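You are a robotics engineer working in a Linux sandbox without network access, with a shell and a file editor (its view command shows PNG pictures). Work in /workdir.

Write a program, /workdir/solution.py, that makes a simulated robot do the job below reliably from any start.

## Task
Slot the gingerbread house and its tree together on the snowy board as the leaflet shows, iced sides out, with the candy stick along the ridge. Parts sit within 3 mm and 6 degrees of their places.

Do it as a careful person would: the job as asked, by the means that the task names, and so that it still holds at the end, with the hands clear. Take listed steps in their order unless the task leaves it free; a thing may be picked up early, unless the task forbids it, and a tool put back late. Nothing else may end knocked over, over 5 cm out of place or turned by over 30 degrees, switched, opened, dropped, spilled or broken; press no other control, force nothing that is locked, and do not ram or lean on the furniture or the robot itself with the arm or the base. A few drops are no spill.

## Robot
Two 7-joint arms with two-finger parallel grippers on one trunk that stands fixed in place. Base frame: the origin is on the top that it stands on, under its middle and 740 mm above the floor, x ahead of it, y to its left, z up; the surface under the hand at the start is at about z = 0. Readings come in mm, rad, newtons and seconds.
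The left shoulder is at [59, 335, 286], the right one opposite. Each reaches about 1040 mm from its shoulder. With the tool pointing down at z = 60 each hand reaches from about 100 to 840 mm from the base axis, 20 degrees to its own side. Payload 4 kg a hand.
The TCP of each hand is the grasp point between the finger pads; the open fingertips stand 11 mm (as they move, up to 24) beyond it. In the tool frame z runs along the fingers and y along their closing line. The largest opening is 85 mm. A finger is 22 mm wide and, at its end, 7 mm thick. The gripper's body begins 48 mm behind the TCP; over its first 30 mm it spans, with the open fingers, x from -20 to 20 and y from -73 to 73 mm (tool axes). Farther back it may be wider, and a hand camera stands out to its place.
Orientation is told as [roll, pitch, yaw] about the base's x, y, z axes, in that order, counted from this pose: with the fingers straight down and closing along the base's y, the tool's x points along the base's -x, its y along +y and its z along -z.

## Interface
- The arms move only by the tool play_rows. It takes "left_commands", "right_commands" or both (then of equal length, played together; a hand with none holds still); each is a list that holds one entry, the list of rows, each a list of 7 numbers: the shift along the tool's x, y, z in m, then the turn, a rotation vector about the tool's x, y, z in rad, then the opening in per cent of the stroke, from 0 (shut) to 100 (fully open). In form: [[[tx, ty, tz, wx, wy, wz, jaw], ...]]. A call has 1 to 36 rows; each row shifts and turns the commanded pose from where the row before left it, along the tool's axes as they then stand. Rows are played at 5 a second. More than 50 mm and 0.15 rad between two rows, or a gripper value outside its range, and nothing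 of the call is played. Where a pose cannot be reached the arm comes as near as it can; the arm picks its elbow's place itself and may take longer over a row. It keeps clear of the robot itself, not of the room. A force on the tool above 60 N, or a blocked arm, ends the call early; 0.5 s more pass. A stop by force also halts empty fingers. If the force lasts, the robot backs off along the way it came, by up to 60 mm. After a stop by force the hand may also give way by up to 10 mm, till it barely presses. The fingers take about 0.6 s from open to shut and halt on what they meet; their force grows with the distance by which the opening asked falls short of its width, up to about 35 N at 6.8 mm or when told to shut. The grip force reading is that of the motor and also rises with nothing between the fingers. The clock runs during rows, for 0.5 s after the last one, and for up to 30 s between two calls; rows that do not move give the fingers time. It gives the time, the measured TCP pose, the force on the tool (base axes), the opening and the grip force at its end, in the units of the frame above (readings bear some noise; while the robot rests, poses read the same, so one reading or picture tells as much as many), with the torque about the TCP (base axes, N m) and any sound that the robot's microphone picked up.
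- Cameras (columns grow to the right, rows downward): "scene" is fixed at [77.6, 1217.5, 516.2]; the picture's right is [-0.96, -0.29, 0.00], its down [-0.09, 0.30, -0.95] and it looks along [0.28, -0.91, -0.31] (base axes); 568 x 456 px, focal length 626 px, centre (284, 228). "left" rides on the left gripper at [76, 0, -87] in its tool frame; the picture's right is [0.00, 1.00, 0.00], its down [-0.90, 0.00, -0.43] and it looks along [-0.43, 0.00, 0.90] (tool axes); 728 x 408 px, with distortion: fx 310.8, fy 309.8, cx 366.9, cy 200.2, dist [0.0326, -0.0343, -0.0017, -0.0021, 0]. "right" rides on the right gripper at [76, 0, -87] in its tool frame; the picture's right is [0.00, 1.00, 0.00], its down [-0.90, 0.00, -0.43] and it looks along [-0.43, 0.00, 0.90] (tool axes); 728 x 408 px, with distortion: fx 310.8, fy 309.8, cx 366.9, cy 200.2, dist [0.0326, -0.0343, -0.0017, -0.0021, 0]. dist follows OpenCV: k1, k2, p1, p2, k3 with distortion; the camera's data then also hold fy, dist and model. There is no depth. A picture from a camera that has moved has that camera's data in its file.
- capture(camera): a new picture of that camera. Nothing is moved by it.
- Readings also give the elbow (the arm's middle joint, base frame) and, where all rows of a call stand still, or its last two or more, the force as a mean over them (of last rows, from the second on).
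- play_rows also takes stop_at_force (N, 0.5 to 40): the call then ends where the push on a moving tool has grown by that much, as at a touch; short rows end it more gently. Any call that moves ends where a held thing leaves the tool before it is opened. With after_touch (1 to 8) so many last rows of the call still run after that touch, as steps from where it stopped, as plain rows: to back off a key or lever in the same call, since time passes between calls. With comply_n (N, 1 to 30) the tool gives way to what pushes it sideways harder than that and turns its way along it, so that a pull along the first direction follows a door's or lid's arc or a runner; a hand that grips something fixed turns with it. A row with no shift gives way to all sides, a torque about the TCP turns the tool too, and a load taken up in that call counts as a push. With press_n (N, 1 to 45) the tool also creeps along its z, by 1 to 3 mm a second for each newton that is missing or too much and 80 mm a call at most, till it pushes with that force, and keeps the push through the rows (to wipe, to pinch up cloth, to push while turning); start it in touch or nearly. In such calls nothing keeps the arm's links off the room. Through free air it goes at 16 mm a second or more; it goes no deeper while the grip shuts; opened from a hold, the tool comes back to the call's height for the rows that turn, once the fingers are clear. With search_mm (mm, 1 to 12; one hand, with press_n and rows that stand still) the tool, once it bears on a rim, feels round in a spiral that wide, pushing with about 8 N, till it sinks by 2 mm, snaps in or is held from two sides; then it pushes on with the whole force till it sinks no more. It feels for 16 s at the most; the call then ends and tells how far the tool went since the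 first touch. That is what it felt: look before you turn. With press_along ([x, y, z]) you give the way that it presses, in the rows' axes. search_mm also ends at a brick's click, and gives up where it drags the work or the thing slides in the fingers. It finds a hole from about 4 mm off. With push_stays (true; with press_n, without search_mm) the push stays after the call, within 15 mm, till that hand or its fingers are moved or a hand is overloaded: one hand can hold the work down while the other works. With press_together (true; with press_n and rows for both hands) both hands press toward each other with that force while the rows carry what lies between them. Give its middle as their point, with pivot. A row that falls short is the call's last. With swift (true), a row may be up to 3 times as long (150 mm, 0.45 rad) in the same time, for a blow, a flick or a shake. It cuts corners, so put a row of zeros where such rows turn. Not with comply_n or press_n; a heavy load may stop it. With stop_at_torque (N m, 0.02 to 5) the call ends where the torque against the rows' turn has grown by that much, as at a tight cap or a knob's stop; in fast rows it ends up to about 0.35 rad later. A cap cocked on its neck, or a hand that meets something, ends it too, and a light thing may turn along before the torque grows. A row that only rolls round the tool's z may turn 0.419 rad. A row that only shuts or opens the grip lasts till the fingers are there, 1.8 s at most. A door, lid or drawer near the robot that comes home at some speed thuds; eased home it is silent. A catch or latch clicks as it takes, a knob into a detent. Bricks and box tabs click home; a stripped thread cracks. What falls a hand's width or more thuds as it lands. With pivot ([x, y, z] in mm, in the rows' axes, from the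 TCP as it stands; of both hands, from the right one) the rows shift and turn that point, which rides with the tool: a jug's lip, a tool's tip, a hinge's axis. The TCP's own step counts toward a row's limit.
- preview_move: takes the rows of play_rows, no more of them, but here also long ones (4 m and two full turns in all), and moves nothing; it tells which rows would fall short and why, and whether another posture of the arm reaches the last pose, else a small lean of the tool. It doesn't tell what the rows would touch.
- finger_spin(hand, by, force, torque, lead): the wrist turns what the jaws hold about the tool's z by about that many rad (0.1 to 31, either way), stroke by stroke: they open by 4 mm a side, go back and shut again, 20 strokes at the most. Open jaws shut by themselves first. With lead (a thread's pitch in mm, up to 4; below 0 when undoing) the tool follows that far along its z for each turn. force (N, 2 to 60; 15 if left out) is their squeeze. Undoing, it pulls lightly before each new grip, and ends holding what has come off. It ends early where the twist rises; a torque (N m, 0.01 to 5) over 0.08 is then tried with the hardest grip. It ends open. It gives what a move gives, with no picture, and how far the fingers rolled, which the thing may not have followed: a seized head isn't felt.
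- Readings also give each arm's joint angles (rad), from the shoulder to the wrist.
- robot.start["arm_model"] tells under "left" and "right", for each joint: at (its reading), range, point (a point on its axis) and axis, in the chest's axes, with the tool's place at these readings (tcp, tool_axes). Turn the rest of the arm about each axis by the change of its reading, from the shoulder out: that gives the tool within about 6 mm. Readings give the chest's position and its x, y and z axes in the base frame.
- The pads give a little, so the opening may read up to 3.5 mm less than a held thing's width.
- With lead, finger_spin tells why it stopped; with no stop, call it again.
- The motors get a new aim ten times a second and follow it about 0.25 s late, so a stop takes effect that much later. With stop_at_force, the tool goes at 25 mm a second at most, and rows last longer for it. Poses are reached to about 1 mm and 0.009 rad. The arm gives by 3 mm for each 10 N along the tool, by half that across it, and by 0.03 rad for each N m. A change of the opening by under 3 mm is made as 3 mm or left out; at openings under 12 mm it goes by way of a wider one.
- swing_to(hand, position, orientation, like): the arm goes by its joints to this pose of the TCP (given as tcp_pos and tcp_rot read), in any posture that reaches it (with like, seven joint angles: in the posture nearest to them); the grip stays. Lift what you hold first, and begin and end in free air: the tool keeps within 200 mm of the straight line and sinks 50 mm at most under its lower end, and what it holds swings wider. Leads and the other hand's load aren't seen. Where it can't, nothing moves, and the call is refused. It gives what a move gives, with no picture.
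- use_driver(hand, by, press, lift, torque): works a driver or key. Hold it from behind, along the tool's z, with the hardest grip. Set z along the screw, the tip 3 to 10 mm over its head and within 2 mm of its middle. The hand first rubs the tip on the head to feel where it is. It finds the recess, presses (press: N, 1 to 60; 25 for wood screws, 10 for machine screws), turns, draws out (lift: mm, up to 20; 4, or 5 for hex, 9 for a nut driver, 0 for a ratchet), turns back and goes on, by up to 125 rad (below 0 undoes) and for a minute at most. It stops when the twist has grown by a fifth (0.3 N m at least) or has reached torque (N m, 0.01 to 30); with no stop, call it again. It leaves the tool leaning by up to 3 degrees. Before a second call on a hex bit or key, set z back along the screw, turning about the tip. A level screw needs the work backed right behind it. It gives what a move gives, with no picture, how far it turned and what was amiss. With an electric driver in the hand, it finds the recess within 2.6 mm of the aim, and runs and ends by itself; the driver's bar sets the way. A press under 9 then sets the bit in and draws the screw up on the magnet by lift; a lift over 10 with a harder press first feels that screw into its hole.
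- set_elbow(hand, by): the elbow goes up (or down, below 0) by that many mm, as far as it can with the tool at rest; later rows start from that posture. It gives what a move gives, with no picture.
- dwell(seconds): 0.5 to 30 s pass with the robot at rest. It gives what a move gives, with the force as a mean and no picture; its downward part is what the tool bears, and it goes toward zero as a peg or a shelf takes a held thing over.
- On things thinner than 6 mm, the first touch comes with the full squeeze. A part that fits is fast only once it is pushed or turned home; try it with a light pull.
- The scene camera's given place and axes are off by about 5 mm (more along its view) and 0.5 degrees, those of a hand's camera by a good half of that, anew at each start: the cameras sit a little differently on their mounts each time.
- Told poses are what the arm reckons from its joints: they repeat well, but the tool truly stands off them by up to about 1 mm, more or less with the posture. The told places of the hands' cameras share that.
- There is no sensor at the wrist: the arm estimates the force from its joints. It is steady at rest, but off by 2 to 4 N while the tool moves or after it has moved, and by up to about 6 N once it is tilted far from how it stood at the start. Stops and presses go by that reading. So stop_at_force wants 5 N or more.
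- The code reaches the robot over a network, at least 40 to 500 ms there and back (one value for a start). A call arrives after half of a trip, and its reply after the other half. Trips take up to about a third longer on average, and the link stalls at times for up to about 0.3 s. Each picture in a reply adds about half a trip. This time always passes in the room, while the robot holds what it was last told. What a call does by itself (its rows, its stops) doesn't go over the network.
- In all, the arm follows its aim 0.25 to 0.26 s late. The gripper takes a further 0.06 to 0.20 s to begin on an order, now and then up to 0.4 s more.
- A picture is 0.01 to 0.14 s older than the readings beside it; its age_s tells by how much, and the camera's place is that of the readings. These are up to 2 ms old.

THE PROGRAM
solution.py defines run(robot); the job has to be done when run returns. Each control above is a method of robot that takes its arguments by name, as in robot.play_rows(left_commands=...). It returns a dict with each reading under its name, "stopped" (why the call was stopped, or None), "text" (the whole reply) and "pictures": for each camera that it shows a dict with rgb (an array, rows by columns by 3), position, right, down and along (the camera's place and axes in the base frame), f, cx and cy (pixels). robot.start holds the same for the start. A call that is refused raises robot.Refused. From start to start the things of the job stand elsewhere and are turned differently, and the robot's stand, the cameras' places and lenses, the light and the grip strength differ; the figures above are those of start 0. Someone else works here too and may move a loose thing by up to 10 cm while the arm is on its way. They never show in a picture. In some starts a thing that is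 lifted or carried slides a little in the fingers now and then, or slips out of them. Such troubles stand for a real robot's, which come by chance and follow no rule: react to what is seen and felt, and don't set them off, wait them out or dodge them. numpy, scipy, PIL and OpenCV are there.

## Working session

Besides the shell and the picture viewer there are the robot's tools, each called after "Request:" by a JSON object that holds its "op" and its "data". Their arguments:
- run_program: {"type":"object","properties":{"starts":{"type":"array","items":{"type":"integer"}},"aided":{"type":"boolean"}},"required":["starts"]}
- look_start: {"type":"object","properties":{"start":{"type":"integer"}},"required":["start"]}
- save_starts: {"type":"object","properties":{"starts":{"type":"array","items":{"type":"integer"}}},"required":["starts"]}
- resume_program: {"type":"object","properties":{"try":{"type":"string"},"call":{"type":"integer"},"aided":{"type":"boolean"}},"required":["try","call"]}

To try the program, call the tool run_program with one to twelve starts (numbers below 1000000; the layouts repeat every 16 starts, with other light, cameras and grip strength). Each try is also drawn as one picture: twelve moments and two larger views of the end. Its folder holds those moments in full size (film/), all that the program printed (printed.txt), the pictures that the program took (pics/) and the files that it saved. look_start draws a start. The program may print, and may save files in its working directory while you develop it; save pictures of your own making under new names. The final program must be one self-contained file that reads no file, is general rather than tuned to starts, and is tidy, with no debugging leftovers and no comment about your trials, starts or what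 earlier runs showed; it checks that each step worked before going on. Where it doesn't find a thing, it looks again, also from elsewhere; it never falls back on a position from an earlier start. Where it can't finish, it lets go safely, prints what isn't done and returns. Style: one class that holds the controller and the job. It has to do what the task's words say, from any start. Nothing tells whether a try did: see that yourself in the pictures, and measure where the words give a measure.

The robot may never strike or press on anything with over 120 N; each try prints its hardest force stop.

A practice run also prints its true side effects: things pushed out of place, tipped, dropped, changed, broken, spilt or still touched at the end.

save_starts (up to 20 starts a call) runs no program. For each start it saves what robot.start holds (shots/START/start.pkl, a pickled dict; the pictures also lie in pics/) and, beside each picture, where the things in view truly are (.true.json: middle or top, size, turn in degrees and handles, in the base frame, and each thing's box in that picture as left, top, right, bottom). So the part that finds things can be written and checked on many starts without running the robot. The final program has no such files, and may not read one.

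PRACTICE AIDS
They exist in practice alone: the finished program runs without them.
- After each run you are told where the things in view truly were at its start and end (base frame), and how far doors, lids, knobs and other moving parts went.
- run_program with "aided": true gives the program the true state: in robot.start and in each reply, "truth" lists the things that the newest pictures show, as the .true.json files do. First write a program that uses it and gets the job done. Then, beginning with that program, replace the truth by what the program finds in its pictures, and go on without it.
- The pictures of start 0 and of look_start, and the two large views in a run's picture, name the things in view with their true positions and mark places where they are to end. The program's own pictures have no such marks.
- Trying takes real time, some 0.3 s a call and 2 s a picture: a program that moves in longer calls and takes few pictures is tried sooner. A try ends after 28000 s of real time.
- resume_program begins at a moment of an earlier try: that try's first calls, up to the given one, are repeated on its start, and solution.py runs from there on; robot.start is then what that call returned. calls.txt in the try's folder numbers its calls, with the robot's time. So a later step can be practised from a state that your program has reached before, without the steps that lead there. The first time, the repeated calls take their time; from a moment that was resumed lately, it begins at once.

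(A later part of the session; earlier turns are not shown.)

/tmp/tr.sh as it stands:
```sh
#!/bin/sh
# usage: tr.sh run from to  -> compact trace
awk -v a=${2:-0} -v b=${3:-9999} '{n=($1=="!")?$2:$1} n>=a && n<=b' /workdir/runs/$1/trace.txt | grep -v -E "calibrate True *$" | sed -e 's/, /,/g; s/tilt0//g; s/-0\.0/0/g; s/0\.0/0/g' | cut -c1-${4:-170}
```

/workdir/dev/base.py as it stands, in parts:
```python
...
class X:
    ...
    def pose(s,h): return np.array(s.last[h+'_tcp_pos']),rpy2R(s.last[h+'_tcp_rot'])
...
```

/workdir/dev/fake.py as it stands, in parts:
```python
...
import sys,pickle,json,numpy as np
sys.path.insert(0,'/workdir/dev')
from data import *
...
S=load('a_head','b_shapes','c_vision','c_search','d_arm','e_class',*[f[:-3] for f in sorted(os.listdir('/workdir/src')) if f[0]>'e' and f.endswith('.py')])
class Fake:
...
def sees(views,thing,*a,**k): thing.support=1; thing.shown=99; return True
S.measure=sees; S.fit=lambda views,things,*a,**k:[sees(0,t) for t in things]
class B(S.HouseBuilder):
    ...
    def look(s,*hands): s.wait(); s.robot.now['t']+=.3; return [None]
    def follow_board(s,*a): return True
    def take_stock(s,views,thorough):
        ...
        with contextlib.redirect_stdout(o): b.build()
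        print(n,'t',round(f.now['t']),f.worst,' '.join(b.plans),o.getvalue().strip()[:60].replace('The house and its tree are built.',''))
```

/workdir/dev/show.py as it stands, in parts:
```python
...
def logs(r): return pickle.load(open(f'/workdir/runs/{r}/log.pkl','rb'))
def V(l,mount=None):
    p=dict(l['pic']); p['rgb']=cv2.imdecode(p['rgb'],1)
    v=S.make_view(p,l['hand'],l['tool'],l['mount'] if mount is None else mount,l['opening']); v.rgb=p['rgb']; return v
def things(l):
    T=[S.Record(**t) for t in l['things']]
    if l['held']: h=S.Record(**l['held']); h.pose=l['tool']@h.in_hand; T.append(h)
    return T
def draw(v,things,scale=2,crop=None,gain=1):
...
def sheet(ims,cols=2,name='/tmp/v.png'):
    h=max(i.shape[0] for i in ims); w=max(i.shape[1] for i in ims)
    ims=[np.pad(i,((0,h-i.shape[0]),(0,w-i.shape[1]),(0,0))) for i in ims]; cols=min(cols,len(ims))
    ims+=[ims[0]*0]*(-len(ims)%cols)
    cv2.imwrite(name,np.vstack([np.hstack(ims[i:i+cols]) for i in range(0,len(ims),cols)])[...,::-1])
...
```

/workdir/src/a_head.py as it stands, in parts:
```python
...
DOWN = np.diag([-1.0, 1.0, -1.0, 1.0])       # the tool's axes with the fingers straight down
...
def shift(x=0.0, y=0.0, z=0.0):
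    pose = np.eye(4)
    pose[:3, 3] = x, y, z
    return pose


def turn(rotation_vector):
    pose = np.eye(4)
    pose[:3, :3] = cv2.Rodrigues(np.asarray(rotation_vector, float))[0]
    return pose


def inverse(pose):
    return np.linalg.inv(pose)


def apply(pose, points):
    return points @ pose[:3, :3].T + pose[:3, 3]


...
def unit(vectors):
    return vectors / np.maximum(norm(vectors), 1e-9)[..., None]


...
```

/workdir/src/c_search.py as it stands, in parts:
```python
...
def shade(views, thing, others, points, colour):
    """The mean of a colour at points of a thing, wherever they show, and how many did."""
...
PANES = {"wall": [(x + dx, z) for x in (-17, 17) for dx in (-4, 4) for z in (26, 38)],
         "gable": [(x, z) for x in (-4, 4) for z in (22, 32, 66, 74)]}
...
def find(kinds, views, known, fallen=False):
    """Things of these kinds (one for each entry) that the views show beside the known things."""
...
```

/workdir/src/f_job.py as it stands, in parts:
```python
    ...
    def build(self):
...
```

View /tmp/v.png

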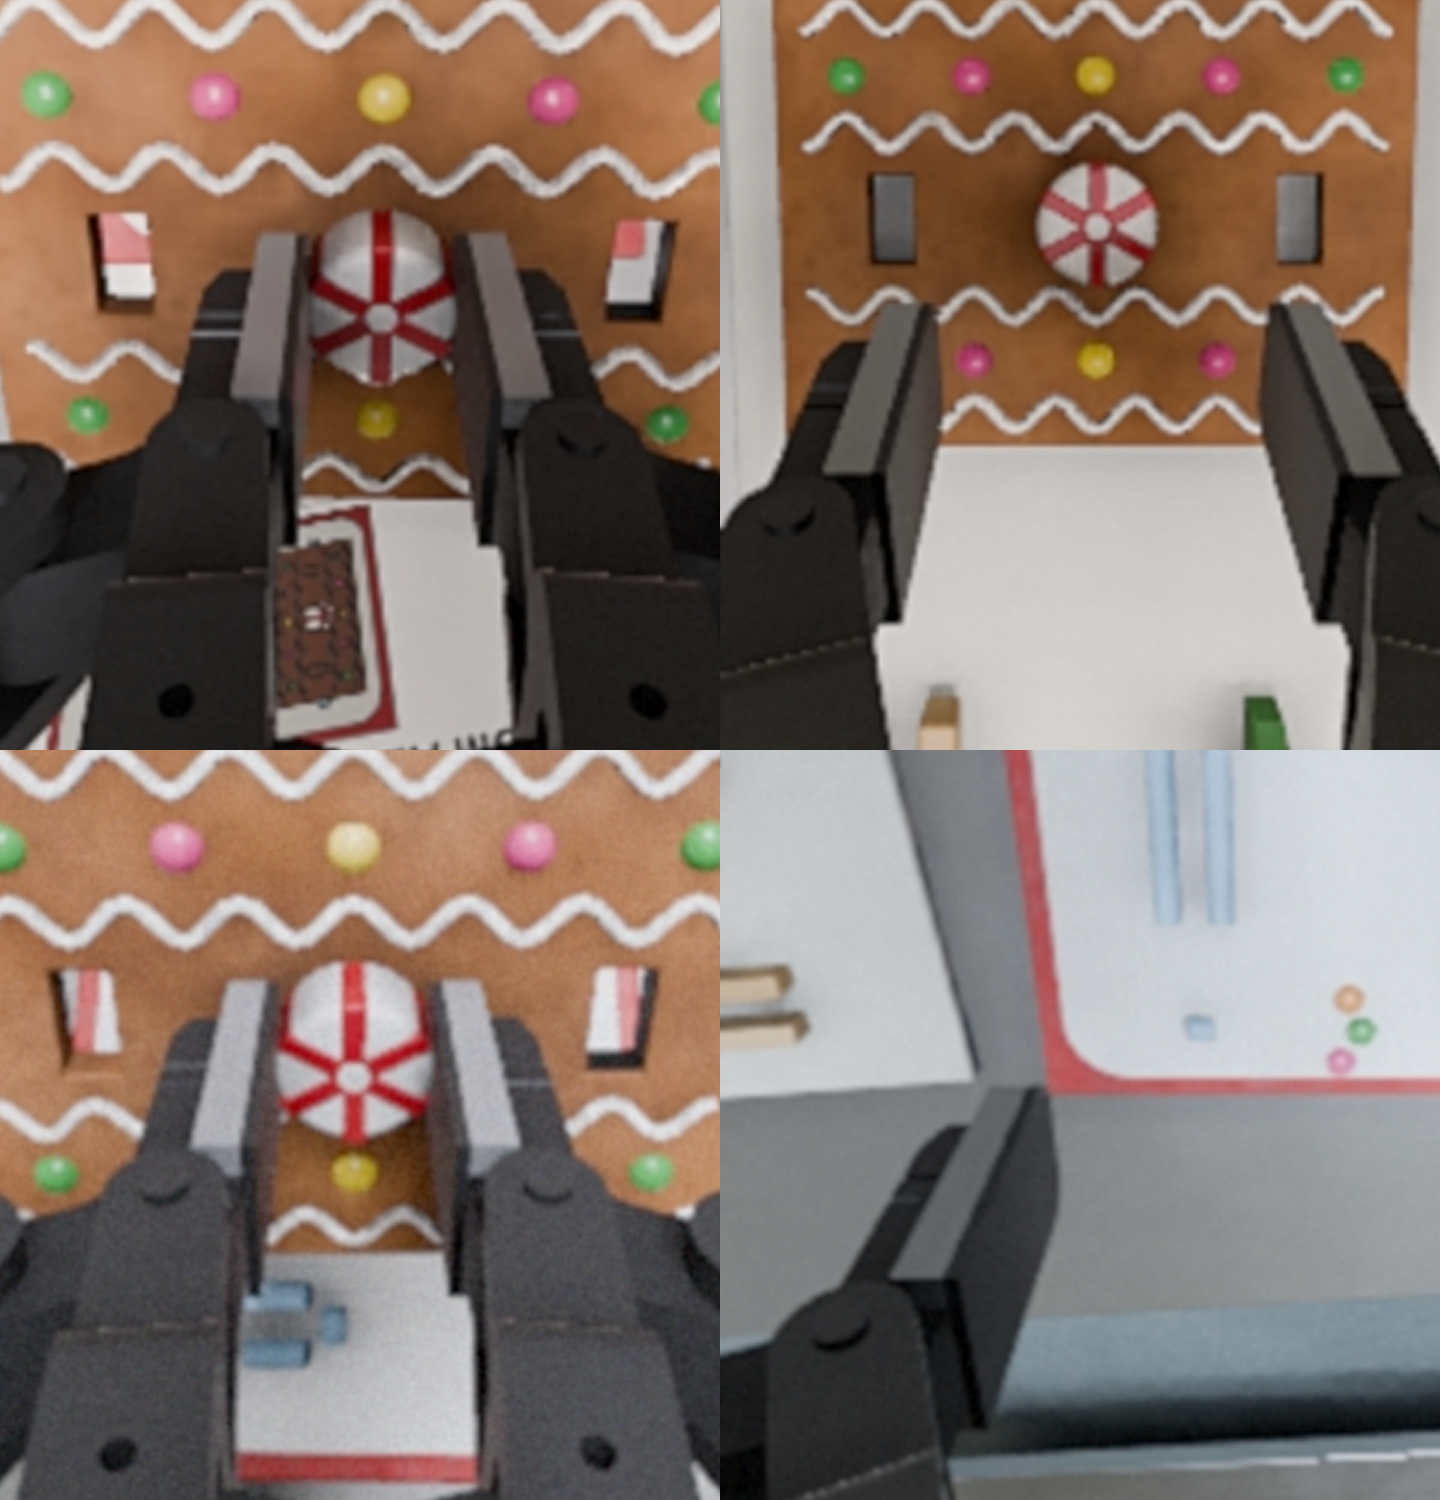

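```bash
cd /workdir; for s in 16 17 18 19 20 23; do echo == $s; /tmp/tr.sh 012_start$s | awk '/next_plan/{on=($4=="roof")} on' | grep -E "next_plan|squeeze|look_at_load|slot_in|check|close_in" | sed 's/look_at_load  roof/L/; s/next_plan  roof//; s/ o2[01]\.*[0-9]*//; s/^\([0-9]*\) [0-9.]* /\1 /' | cut -c1-110 | head -$([ $s = 16 ] && echo 4 || echo 18); done
```

```text
== 16
108  right place 1 cost 9 grip [6.2,0,34.4,0,19.9,179.1]
114 close_in True roof s0.85 err[1.2,-1.0,0] 
124 squeeze True 20.8 2.6N
127 L s0.88 err[-0.8,-0.3,0.1] tilt18 moved[-7.8,-0.1,0.4,-0.7,22.7,-0.2]
== 17
109  right place 1 cost 9 grip [-6.2,0,34.4,0,-19.9,0]
115 close_in True roof s0.81 err[-1.7,2.1,0.1] 
124 squeeze True 20.7 1.5N
127 L s0.92 err[2.1,0.9,1.1] tilt38 moved[1.2,0.7,0,0.4,-2.9,-0.2]
130 L s0.92 err[2.1,1.0,1.6] tilt36 moved[2.4,0.7,-0.1,0.4,-7.2,-0.1]
133 L s0.89 err[2.5,0.4,0.7] tilt40 moved[2.9,0.7,0.4,0.5,-8.0,-0.2]
133 slot_in True off[0.2,0.5,-1.6,0,-0.5,-0.1] f[-3.0,-1.8,1.1]
138 check True roof s0.74 err[0.3,0.8,2.1] tilt40 place 1 off[-0.8,0.2,-0.6,0.1,0.5,0.1]
138  right place 0 cost 13 grip [-5.6,2.6,34.4,-8.4,-18.0,-24.9]
144 close_in True roof s0.77 err[0.4,-1.1,0] 
154 squeeze True 20.7 2.1N
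157 L s0.85 err[0.8,0.4,0.3] tilt40 moved[0.2,0.8,0.6,-0.3,-0.6,0]
160 L s0.87 err[0.4,0,0.1] tilt40 moved[0.2,0.8,0.6,-0.4,-0.7,-0.1]
163 L s0.87 err[-0.4,0,0.3] tilt40 moved[1.2,0.2,3.2,-0.9,-1.2,-0.8]
163 slot_in True off[2.2,-0.8,0.8,-0.9,-0.1,-0.4] f[1.8,-1.8,-0.5]
168 check True roof s0.78 err[-1.7,0.1,0] tilt40 place 0 off[2.1,-0.1,1.5,-0.4,0.8,-0.4]
== 18
111  right place 0 cost 4 grip [0,0,33.0,0,0,0]
117 close_in True roof s0.84 err[1.0,0,0.1] 
121 squeeze True 21.1 2.2N
124 L s0.70 err[0.5,-0.2,-0.5] tilt40 moved[0.7,0.5,-0.2,0.2,-1.0,0.2]
127 L s0.75 err[1.2,-0.2,-0.3] tilt41 moved[0.6,0.5,-0.1,0.2,-1.1,0.2]
130 L s0.74 err[1.1,0.2,0.5] tilt40 moved[1.4,0.5,0.2,0,-2.3,0.4]
130 slot_in True off[1.8,0.5,-0.6,-0.6,-1.0,0.7] f[-0.4,-2.6,2.4]
135 check True roof s0.66 err[-0.6,0,1.5] tilt40 place 0 off[0.9,0.2,1.0,-0.7,0.7,0.5]
135  right place 1 cost 8 grip [0,0,33.0,0,0,179.1]
141 close_in True roof s0.86 err[-0.7,-0.4,0.3] 
147 squeeze True 21.1 2.0N
150 L s0.82 err[-0.4,-0.5,-1.1] tilt40 moved[-0.7,-0.3,-0.4,0,0.9,-0.1]
153 L s0.87 err[-0.1,-0.4,-0.3] tilt41 moved[-0.6,-0.3,-0.4,0.1,0.8,-0.1]
156 L s0.83 err[-0.6,-0.1,-0.5] tilt40 moved[-1.9,-0.3,0.4,0.1,2.0,-0.3]
156 slot_in True off[-0.4,-0.6,-2.5,0.7,1.2,0.4] f[-0.3,-0.3,2.7]
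161 check False roof s0.83 err[-0.2,0.5,2.0] tilt40 place 1 off[0,0,0,0,0,0]
== 19
108  left place 1 cost 7 grip [6.2,0,34.4,0,19.9,179.1]
114 close_in True roof s0.86 err[-0.9,-0.3,0.3] 
118 squeeze True 20.7 2.7N
121 L s0.92 err[-0.8,0.1,0.6] tilt40 moved[-0.6,-0.2,-0.2,-0.4,0.6,0.2]
124 L s0.92 err[-1.3,0.4,0.5] tilt40 moved[-0.6,-0.2,-0.2,-0.4,0.6,0.2]
127 L s0.93 err[-0.8,-0.2,0.2] tilt40 moved[-1.1,1.3,-1.0,5.7,1.5,-0.5]
127 slot_in False off[0.5,-0.2,5.2,6.6,1.1,-0.1] f[2.1,1.7,-1.3]
130 L s0.92 err[-0.7,0,0.1] tilt40 moved[-1.2,1.2,-1.0,5.7,1.5,-0.5]
133 L s0.93 err[-1.1,0.6,-0.3] tilt41 moved[-1.2,1.2,-1.0,5.7,1.5,-0.5]
136 L s0.90 err[-0.1,0.5,0] tilt40 moved[-1.0,1.1,-0.3,5.4,2.3,-0.5]
136 slot_in True off[1.4,0.2,-1.7,-0.3,0.4,0.1] f[1.3,1.7,1.4]
141 check True roof s0.78 err[1.5,0.2,0.9] tilt40 place 1 off[0.6,0.6,-0.1,-0.1,-0.5,-0.1]
141  left place 0 cost 11 grip [-6.2,0,34.4,0,-19.9,0]
147 close_in True roof s0.89 err[-0.4,0.7,0.3] 
153 squeeze True 20.7 2.7N
156 L s0.90 err[1.2,-0.1,0.4] tilt40 moved[0.5,0.1,0,0.2,-0.5,-0.1]
159 L s0.94 err[1.4,0.1,0.4] tilt40 moved[0.5,0.1,0,0.2,-0.5,-0.1]
162 L s0.92 err[1.1,-0.2,0.2] tilt40 moved[0.7,0.1,0.5,0.4,-1.3,-0.3]
== 20
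109  right place 1 cost 9 grip [6.2,0,34.4,0,19.9,179.1]
115 close_in True roof s0.87 err[0.1,0.2,0.3] 
119 squeeze True 21.3 2.1N
122 L s0.89 err[-0.1,-0.8,0.5] tilt40 moved[0,-0.2,-0.1,-0.1,0.6,0.1]
125 L s0.91 err[0.2,-0.4,0.3] tilt39 moved[-0.4,-0.3,-0.1,-0.1,2.3,0.1]
128 L s0.90 err[0.3,-0.5,0.9] tilt40 moved[-0.9,-0.3,1.4,-0.2,2.4,0]
128 slot_in True off[-0.9,1.1,0.2,-0.1,0.3,-0.1] f[-1.1,-1.0,0.6]
133 check True roof s0.73 err[1.6,-0.5,1.1] tilt40 place 1 off[0.4,0.9,0.4,-0.1,-0.6,-0.1]
133  right place 0 cost 20 grip [-6.2,0,34.4,0,-19.9,179.1]
139 close_in True roof s0.87 err[-0.1,-0.4,0.1] 
145 squeeze True 21.3 1.8N
148 L s0.93 err[-0.4,-0.5,0.6] tilt39 moved[-0.3,-0.1,0.4,-0.3,-0.3,0.2]
151 L s0.94 err[0.1,-0.7,0] tilt37 moved[0.1,-0.1,0.4,-0.2,-2.1,0.1]
154 L s0.85 err[-0.6,-0.3,-0.3] tilt40 moved[0.6,0,1.4,0.1,-1.6,-0.4]
154 slot_in True off[0.8,0,-0.9,0.1,0.4,-0.2] f[0.8,-0.3,1.7]
159 check True roof s0.84 err[-1.0,0,1.0] tilt40 place 0 off[0.7,0,0.7,0.1,-0.3,-0.1]
== 23
108  right place 0 cost 6 grip [0,0,33.0,0,0,0]
114 close_in True roof s0.89 err[-1.2,0.4,0.3] 
116 squeeze True 21.1 2.3N
119 L s0.90 err[-0.6,-0.6,-1.1] tilt40 moved[0.5,0,-0.1,0.2,-0.9,0.1]
122 L s0.93 err[-0.9,-0.5,-0.6] tilt41 moved[0.5,0,-0.1,0.2,-1.0,0.1]
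125 L s0.93 err[-0.8,-0.7,-0.5] tilt40 moved[0.9,0,0.6,0.1,-2.0,0.2]
125 slot_in True off[0.7,-0.3,-1.1,0,-1.0,-0.1] f[-3.7,2.5,0]
130 check True roof s0.79 err[-2.2,-0.9,-0.1] tilt40 place 0 off[0.2,-0.6,0.2,-0.1,0.7,-0.2]
130  right place 1 cost 10 grip [6.2,0,34.4,0,19.9,179.1]
137 close_in True roof s0.89 err[-1.0,0.7,0.2] 
139 squeeze True 20.9 2.2N
142 L s0.91 err[-1.2,0.1,0.8] tilt39 moved[-0.6,0,0.2,0,1.7,0]
145 L s0.92 err[-1.5,-0.2,1.2] tilt39 moved[-1.0,0,0.1,0.1,3.5,0]
148 L s0.91 err[-1.0,0.1,0.6] tilt39 moved[-1.2,0,0.1,0.1,4.7,0]
151 L s0.92 err[-0.9,0.2,0.8] tilt38 moved[-1.8,0.1,0.1,0,6.8,0]
154 L s0.88 err[-1.1,0.2,0.5] tilt39 moved[-2.1,0,0.2,0,7.8,0]
157 L s0.94 err[-1.1,0.4,0.9] tilt38 moved[-2.7,0.1,0.1,0,10.6,0]
160 L s0.89 err[-1.4,-0.2,0] tilt40 moved[-3.5,0.1,1.3,-0.2,11.5,-0.1]
```

```bash
cd /workdir; cat > /tmp/t6.py <<'E'
import sys; sys.path.insert(0,'/workdir/dev')
from fake import *
import io,contextlib
old=S.standard_grips
def grips(kind):
    if kind!='roof': return old(kind)
    return [(S.shift(z=15)@S.turn(S.Z*h*np.pi/4)@S.DOWN@S.shift(z=-18),0) for h in range(8)]
S.standard_grips=grips
for n in map(int,sys.argv[1:]):
    f=Fake(n); b=f.b=B(f); b.plans=[]; b.stations=4; o=io.StringIO()
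    with contextlib.redirect_stdout(o): b.build()
    print(n,round(f.now['t']),f.worst['joint'],f.worst['leaf'][:2],f.worst['miss'][0],' '.join(b.plans[4:7]),o.getvalue().strip()[:60].replace('The house and its tree are built.',''))
E
(python3 /tmp/t6.py 0 1 2 3 4 5 6 7 > /tmp/o1 &) ; python3 /tmp/t6.py 8 9 10 11 12 13 14 15 > /tmp/o2; sleep 3; cat /tmp/o1 /tmp/o2
```

```text
Traceback (most recent call last):
  File "/tmp/t6.py", line 11, in <module>
    with contextlib.redirect_stdout(o): b.build()
                                        ~~~~~~~^^
  File "S", line 1360, in build
  File "S", line 1157, in calibrate
TypeError: B.follow_board() got an unexpected keyword argument 'calibrate'
Traceback (most recent call last):
  File "/tmp/t6.py", line 11, in <module>
    with contextlib.redirect_stdout(o): b.build()
                                        ~~~~~~~^^
  File "S", line 1360, in build
  File "S", line 1157, in calibrate
TypeError: B.follow_board() got an unexpected keyword argument 'calibrate'
```

```bash
cd /workdir; sed -i 's/def follow_board(s,\*a): return True/def follow_board(s,*a,**k): return True/; s/^S.measure=sees;/S.right_way_round=lambda *a:True; S.measure=sees;/' dev/fake.py; (python3 /tmp/t6.py 0 1 2 3 4 5 6 7 > /tmp/o1 2>&1 &) ; python3 /tmp/t6.py 8 9 10 11 12 13 14 15 > /tmp/o2 2>&1; sleep 4; cat /tmp/o1 /tmp/o2
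```

```text
0 303 (-0.36, 'roof', 'l7') (60.81, 'short tree') -0.0 r39/0 l26/20 l144/0 
1 291 (-0.22, 'roof', 'l4') (55.01, 'candy') -0.0 r48/0 l157/0 r30/20 
2 264 (0.2, '', 'l7') (60.78, 'tall tree') -0.0 r4/0 r6/0 r5/0 
3 216 (0.14, '', 'l7') (61.43, 'wall') -0.0 l9/0 l4/0 l4/0 Not in place: roof, candy
4 293 (-0.22, 'roof', 'l4') (56.02, 'candy') -0.0 r32/0 l198/0 r12/0 
5 287 (0.0, 'roof', 'r6') (62.75, 'gable') -0.0 l11/0 r30/0 r18/20 
6 216 (0.23, '', 'l7') (60.84, 'tall tree') -0.0 r5/0 r5/0 r4/0 Not in place: roof, candy
7 213 (0.2, 'wall', 'r7') (60.85, 'tall tree') -0.0 r5/0 r4/0 r4/0 Not in place: roof, candy
8 213 (0.24, '', 'r6') (60.8, 'tall tree') -0.0 r5/0 r4/0 r4/0 Not in place: roof, candy
9 265 (0.21, 'roof', 'r6') (60.83, 'tall tree') -0.0 r4/0 r7/0 r5/0 
10 262 (0.22, 'wall', 'l7') (60.8, 'tall tree') -0.0 r4/0 r5/0 r5/0 
11 265 (0.23, 'wall', 'l7') (60.83, 'tall tree') -0.0 r4/0 r6/0 r19/20 
12 303 (-0.17, 'roof', 'l4') (55.99, 'candy') -0.0 r23/0 l301/0 r12/0 
13 213 (0.12, 'tall tree', 'r7') (59.07, 'gable') -0.0 r12/0 r4/0 r4/0 Not in place: roof, candy
14 261 (0.21, '', 'l7') (56.33, 'gable') -0.0 r4/0 r5/0 r5/0 
15 263 (0.22, 'wall', 'l7') (60.79, 'tall tree') -0.0 r5/0 r6/0 r5/0 
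```

```bash
cd /workdir; python3 dev/show.py -m 012_start22 40 012_start18 192 161 012_start23 145 012_start17 190 012_start21 12
```

```text
(no output)
```

View /tmp/v.png

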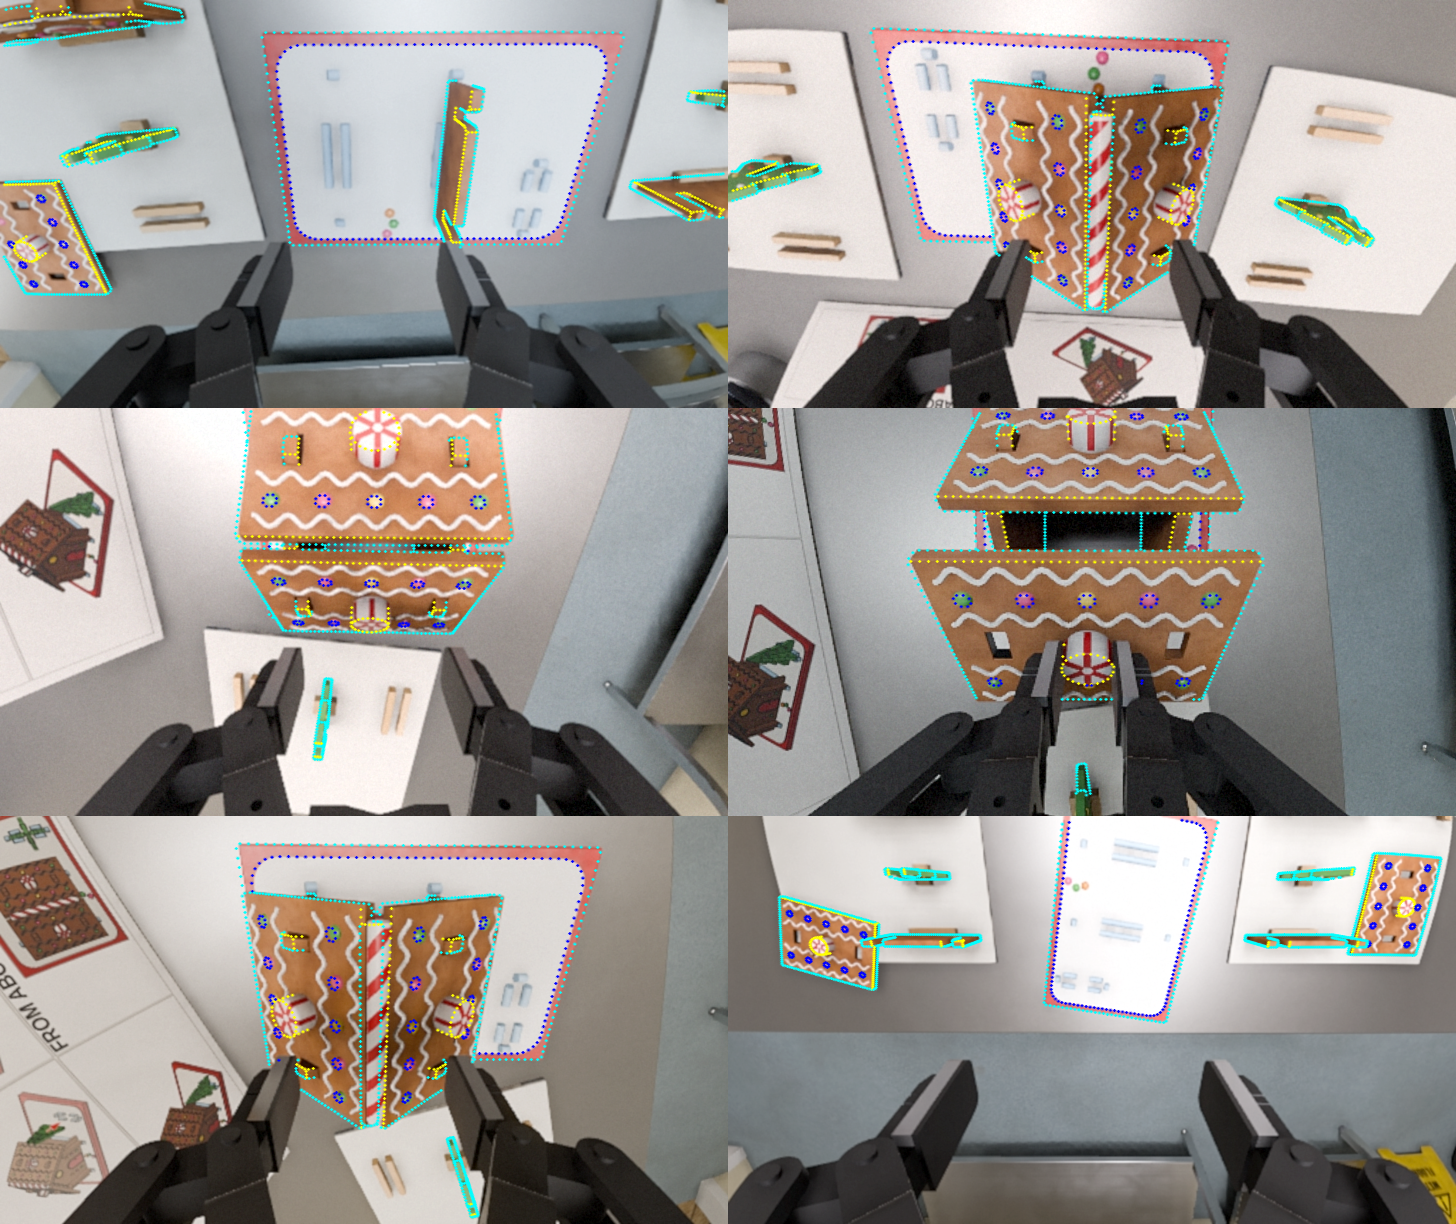

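```bash
cd /workdir; cat > /tmp/t7.py <<'E'
import sys; sys.path.insert(0,'/workdir/dev')
from show import *
L=logs('012_start21'); v=[V(l) for l in L[:4]]
T=things(L[4]); 
G=S.find(['gable','gable'],v,T)
for g in G:
    ways=[S.Record(kind='gable',pose=g.pose@S.turn(S.Z*a)) for a in (0,np.pi)]
    panes=np.array([(x,-4.1,z) for x,z in S.PANES['gable']])
    print(g.pose[:3,3],g.support,[[ (round(S.unit(S.apply(S.inverse(w.pose),x.pose[:3,3]))[1],2),np.round(S.shade([x],w,T,panes,'brown'),2).tolist()) for x in v] for w in ways])
sheet([draw(x,G,2,(0,100,728,330)) for x in v[:2]],1)
E
python3 /tmp/t7.py | sed 's/np.float64//g'
```

```text
[ 325.4  -260.44    7.94] 0.6069741720681662 [[((0.12), [0.0, 0.0]), ((0.16), [0.0, 0.0]), ((-0.19), [0.0, 0.0]), ((-0.29), [0.0, 0.0])], [((-0.12), [0.59, 4.0]), ((-0.16), [1.0, 8.0]), ((0.19), [0.0, 0.0]), ((0.29), [0.0, 0.0])]]
```

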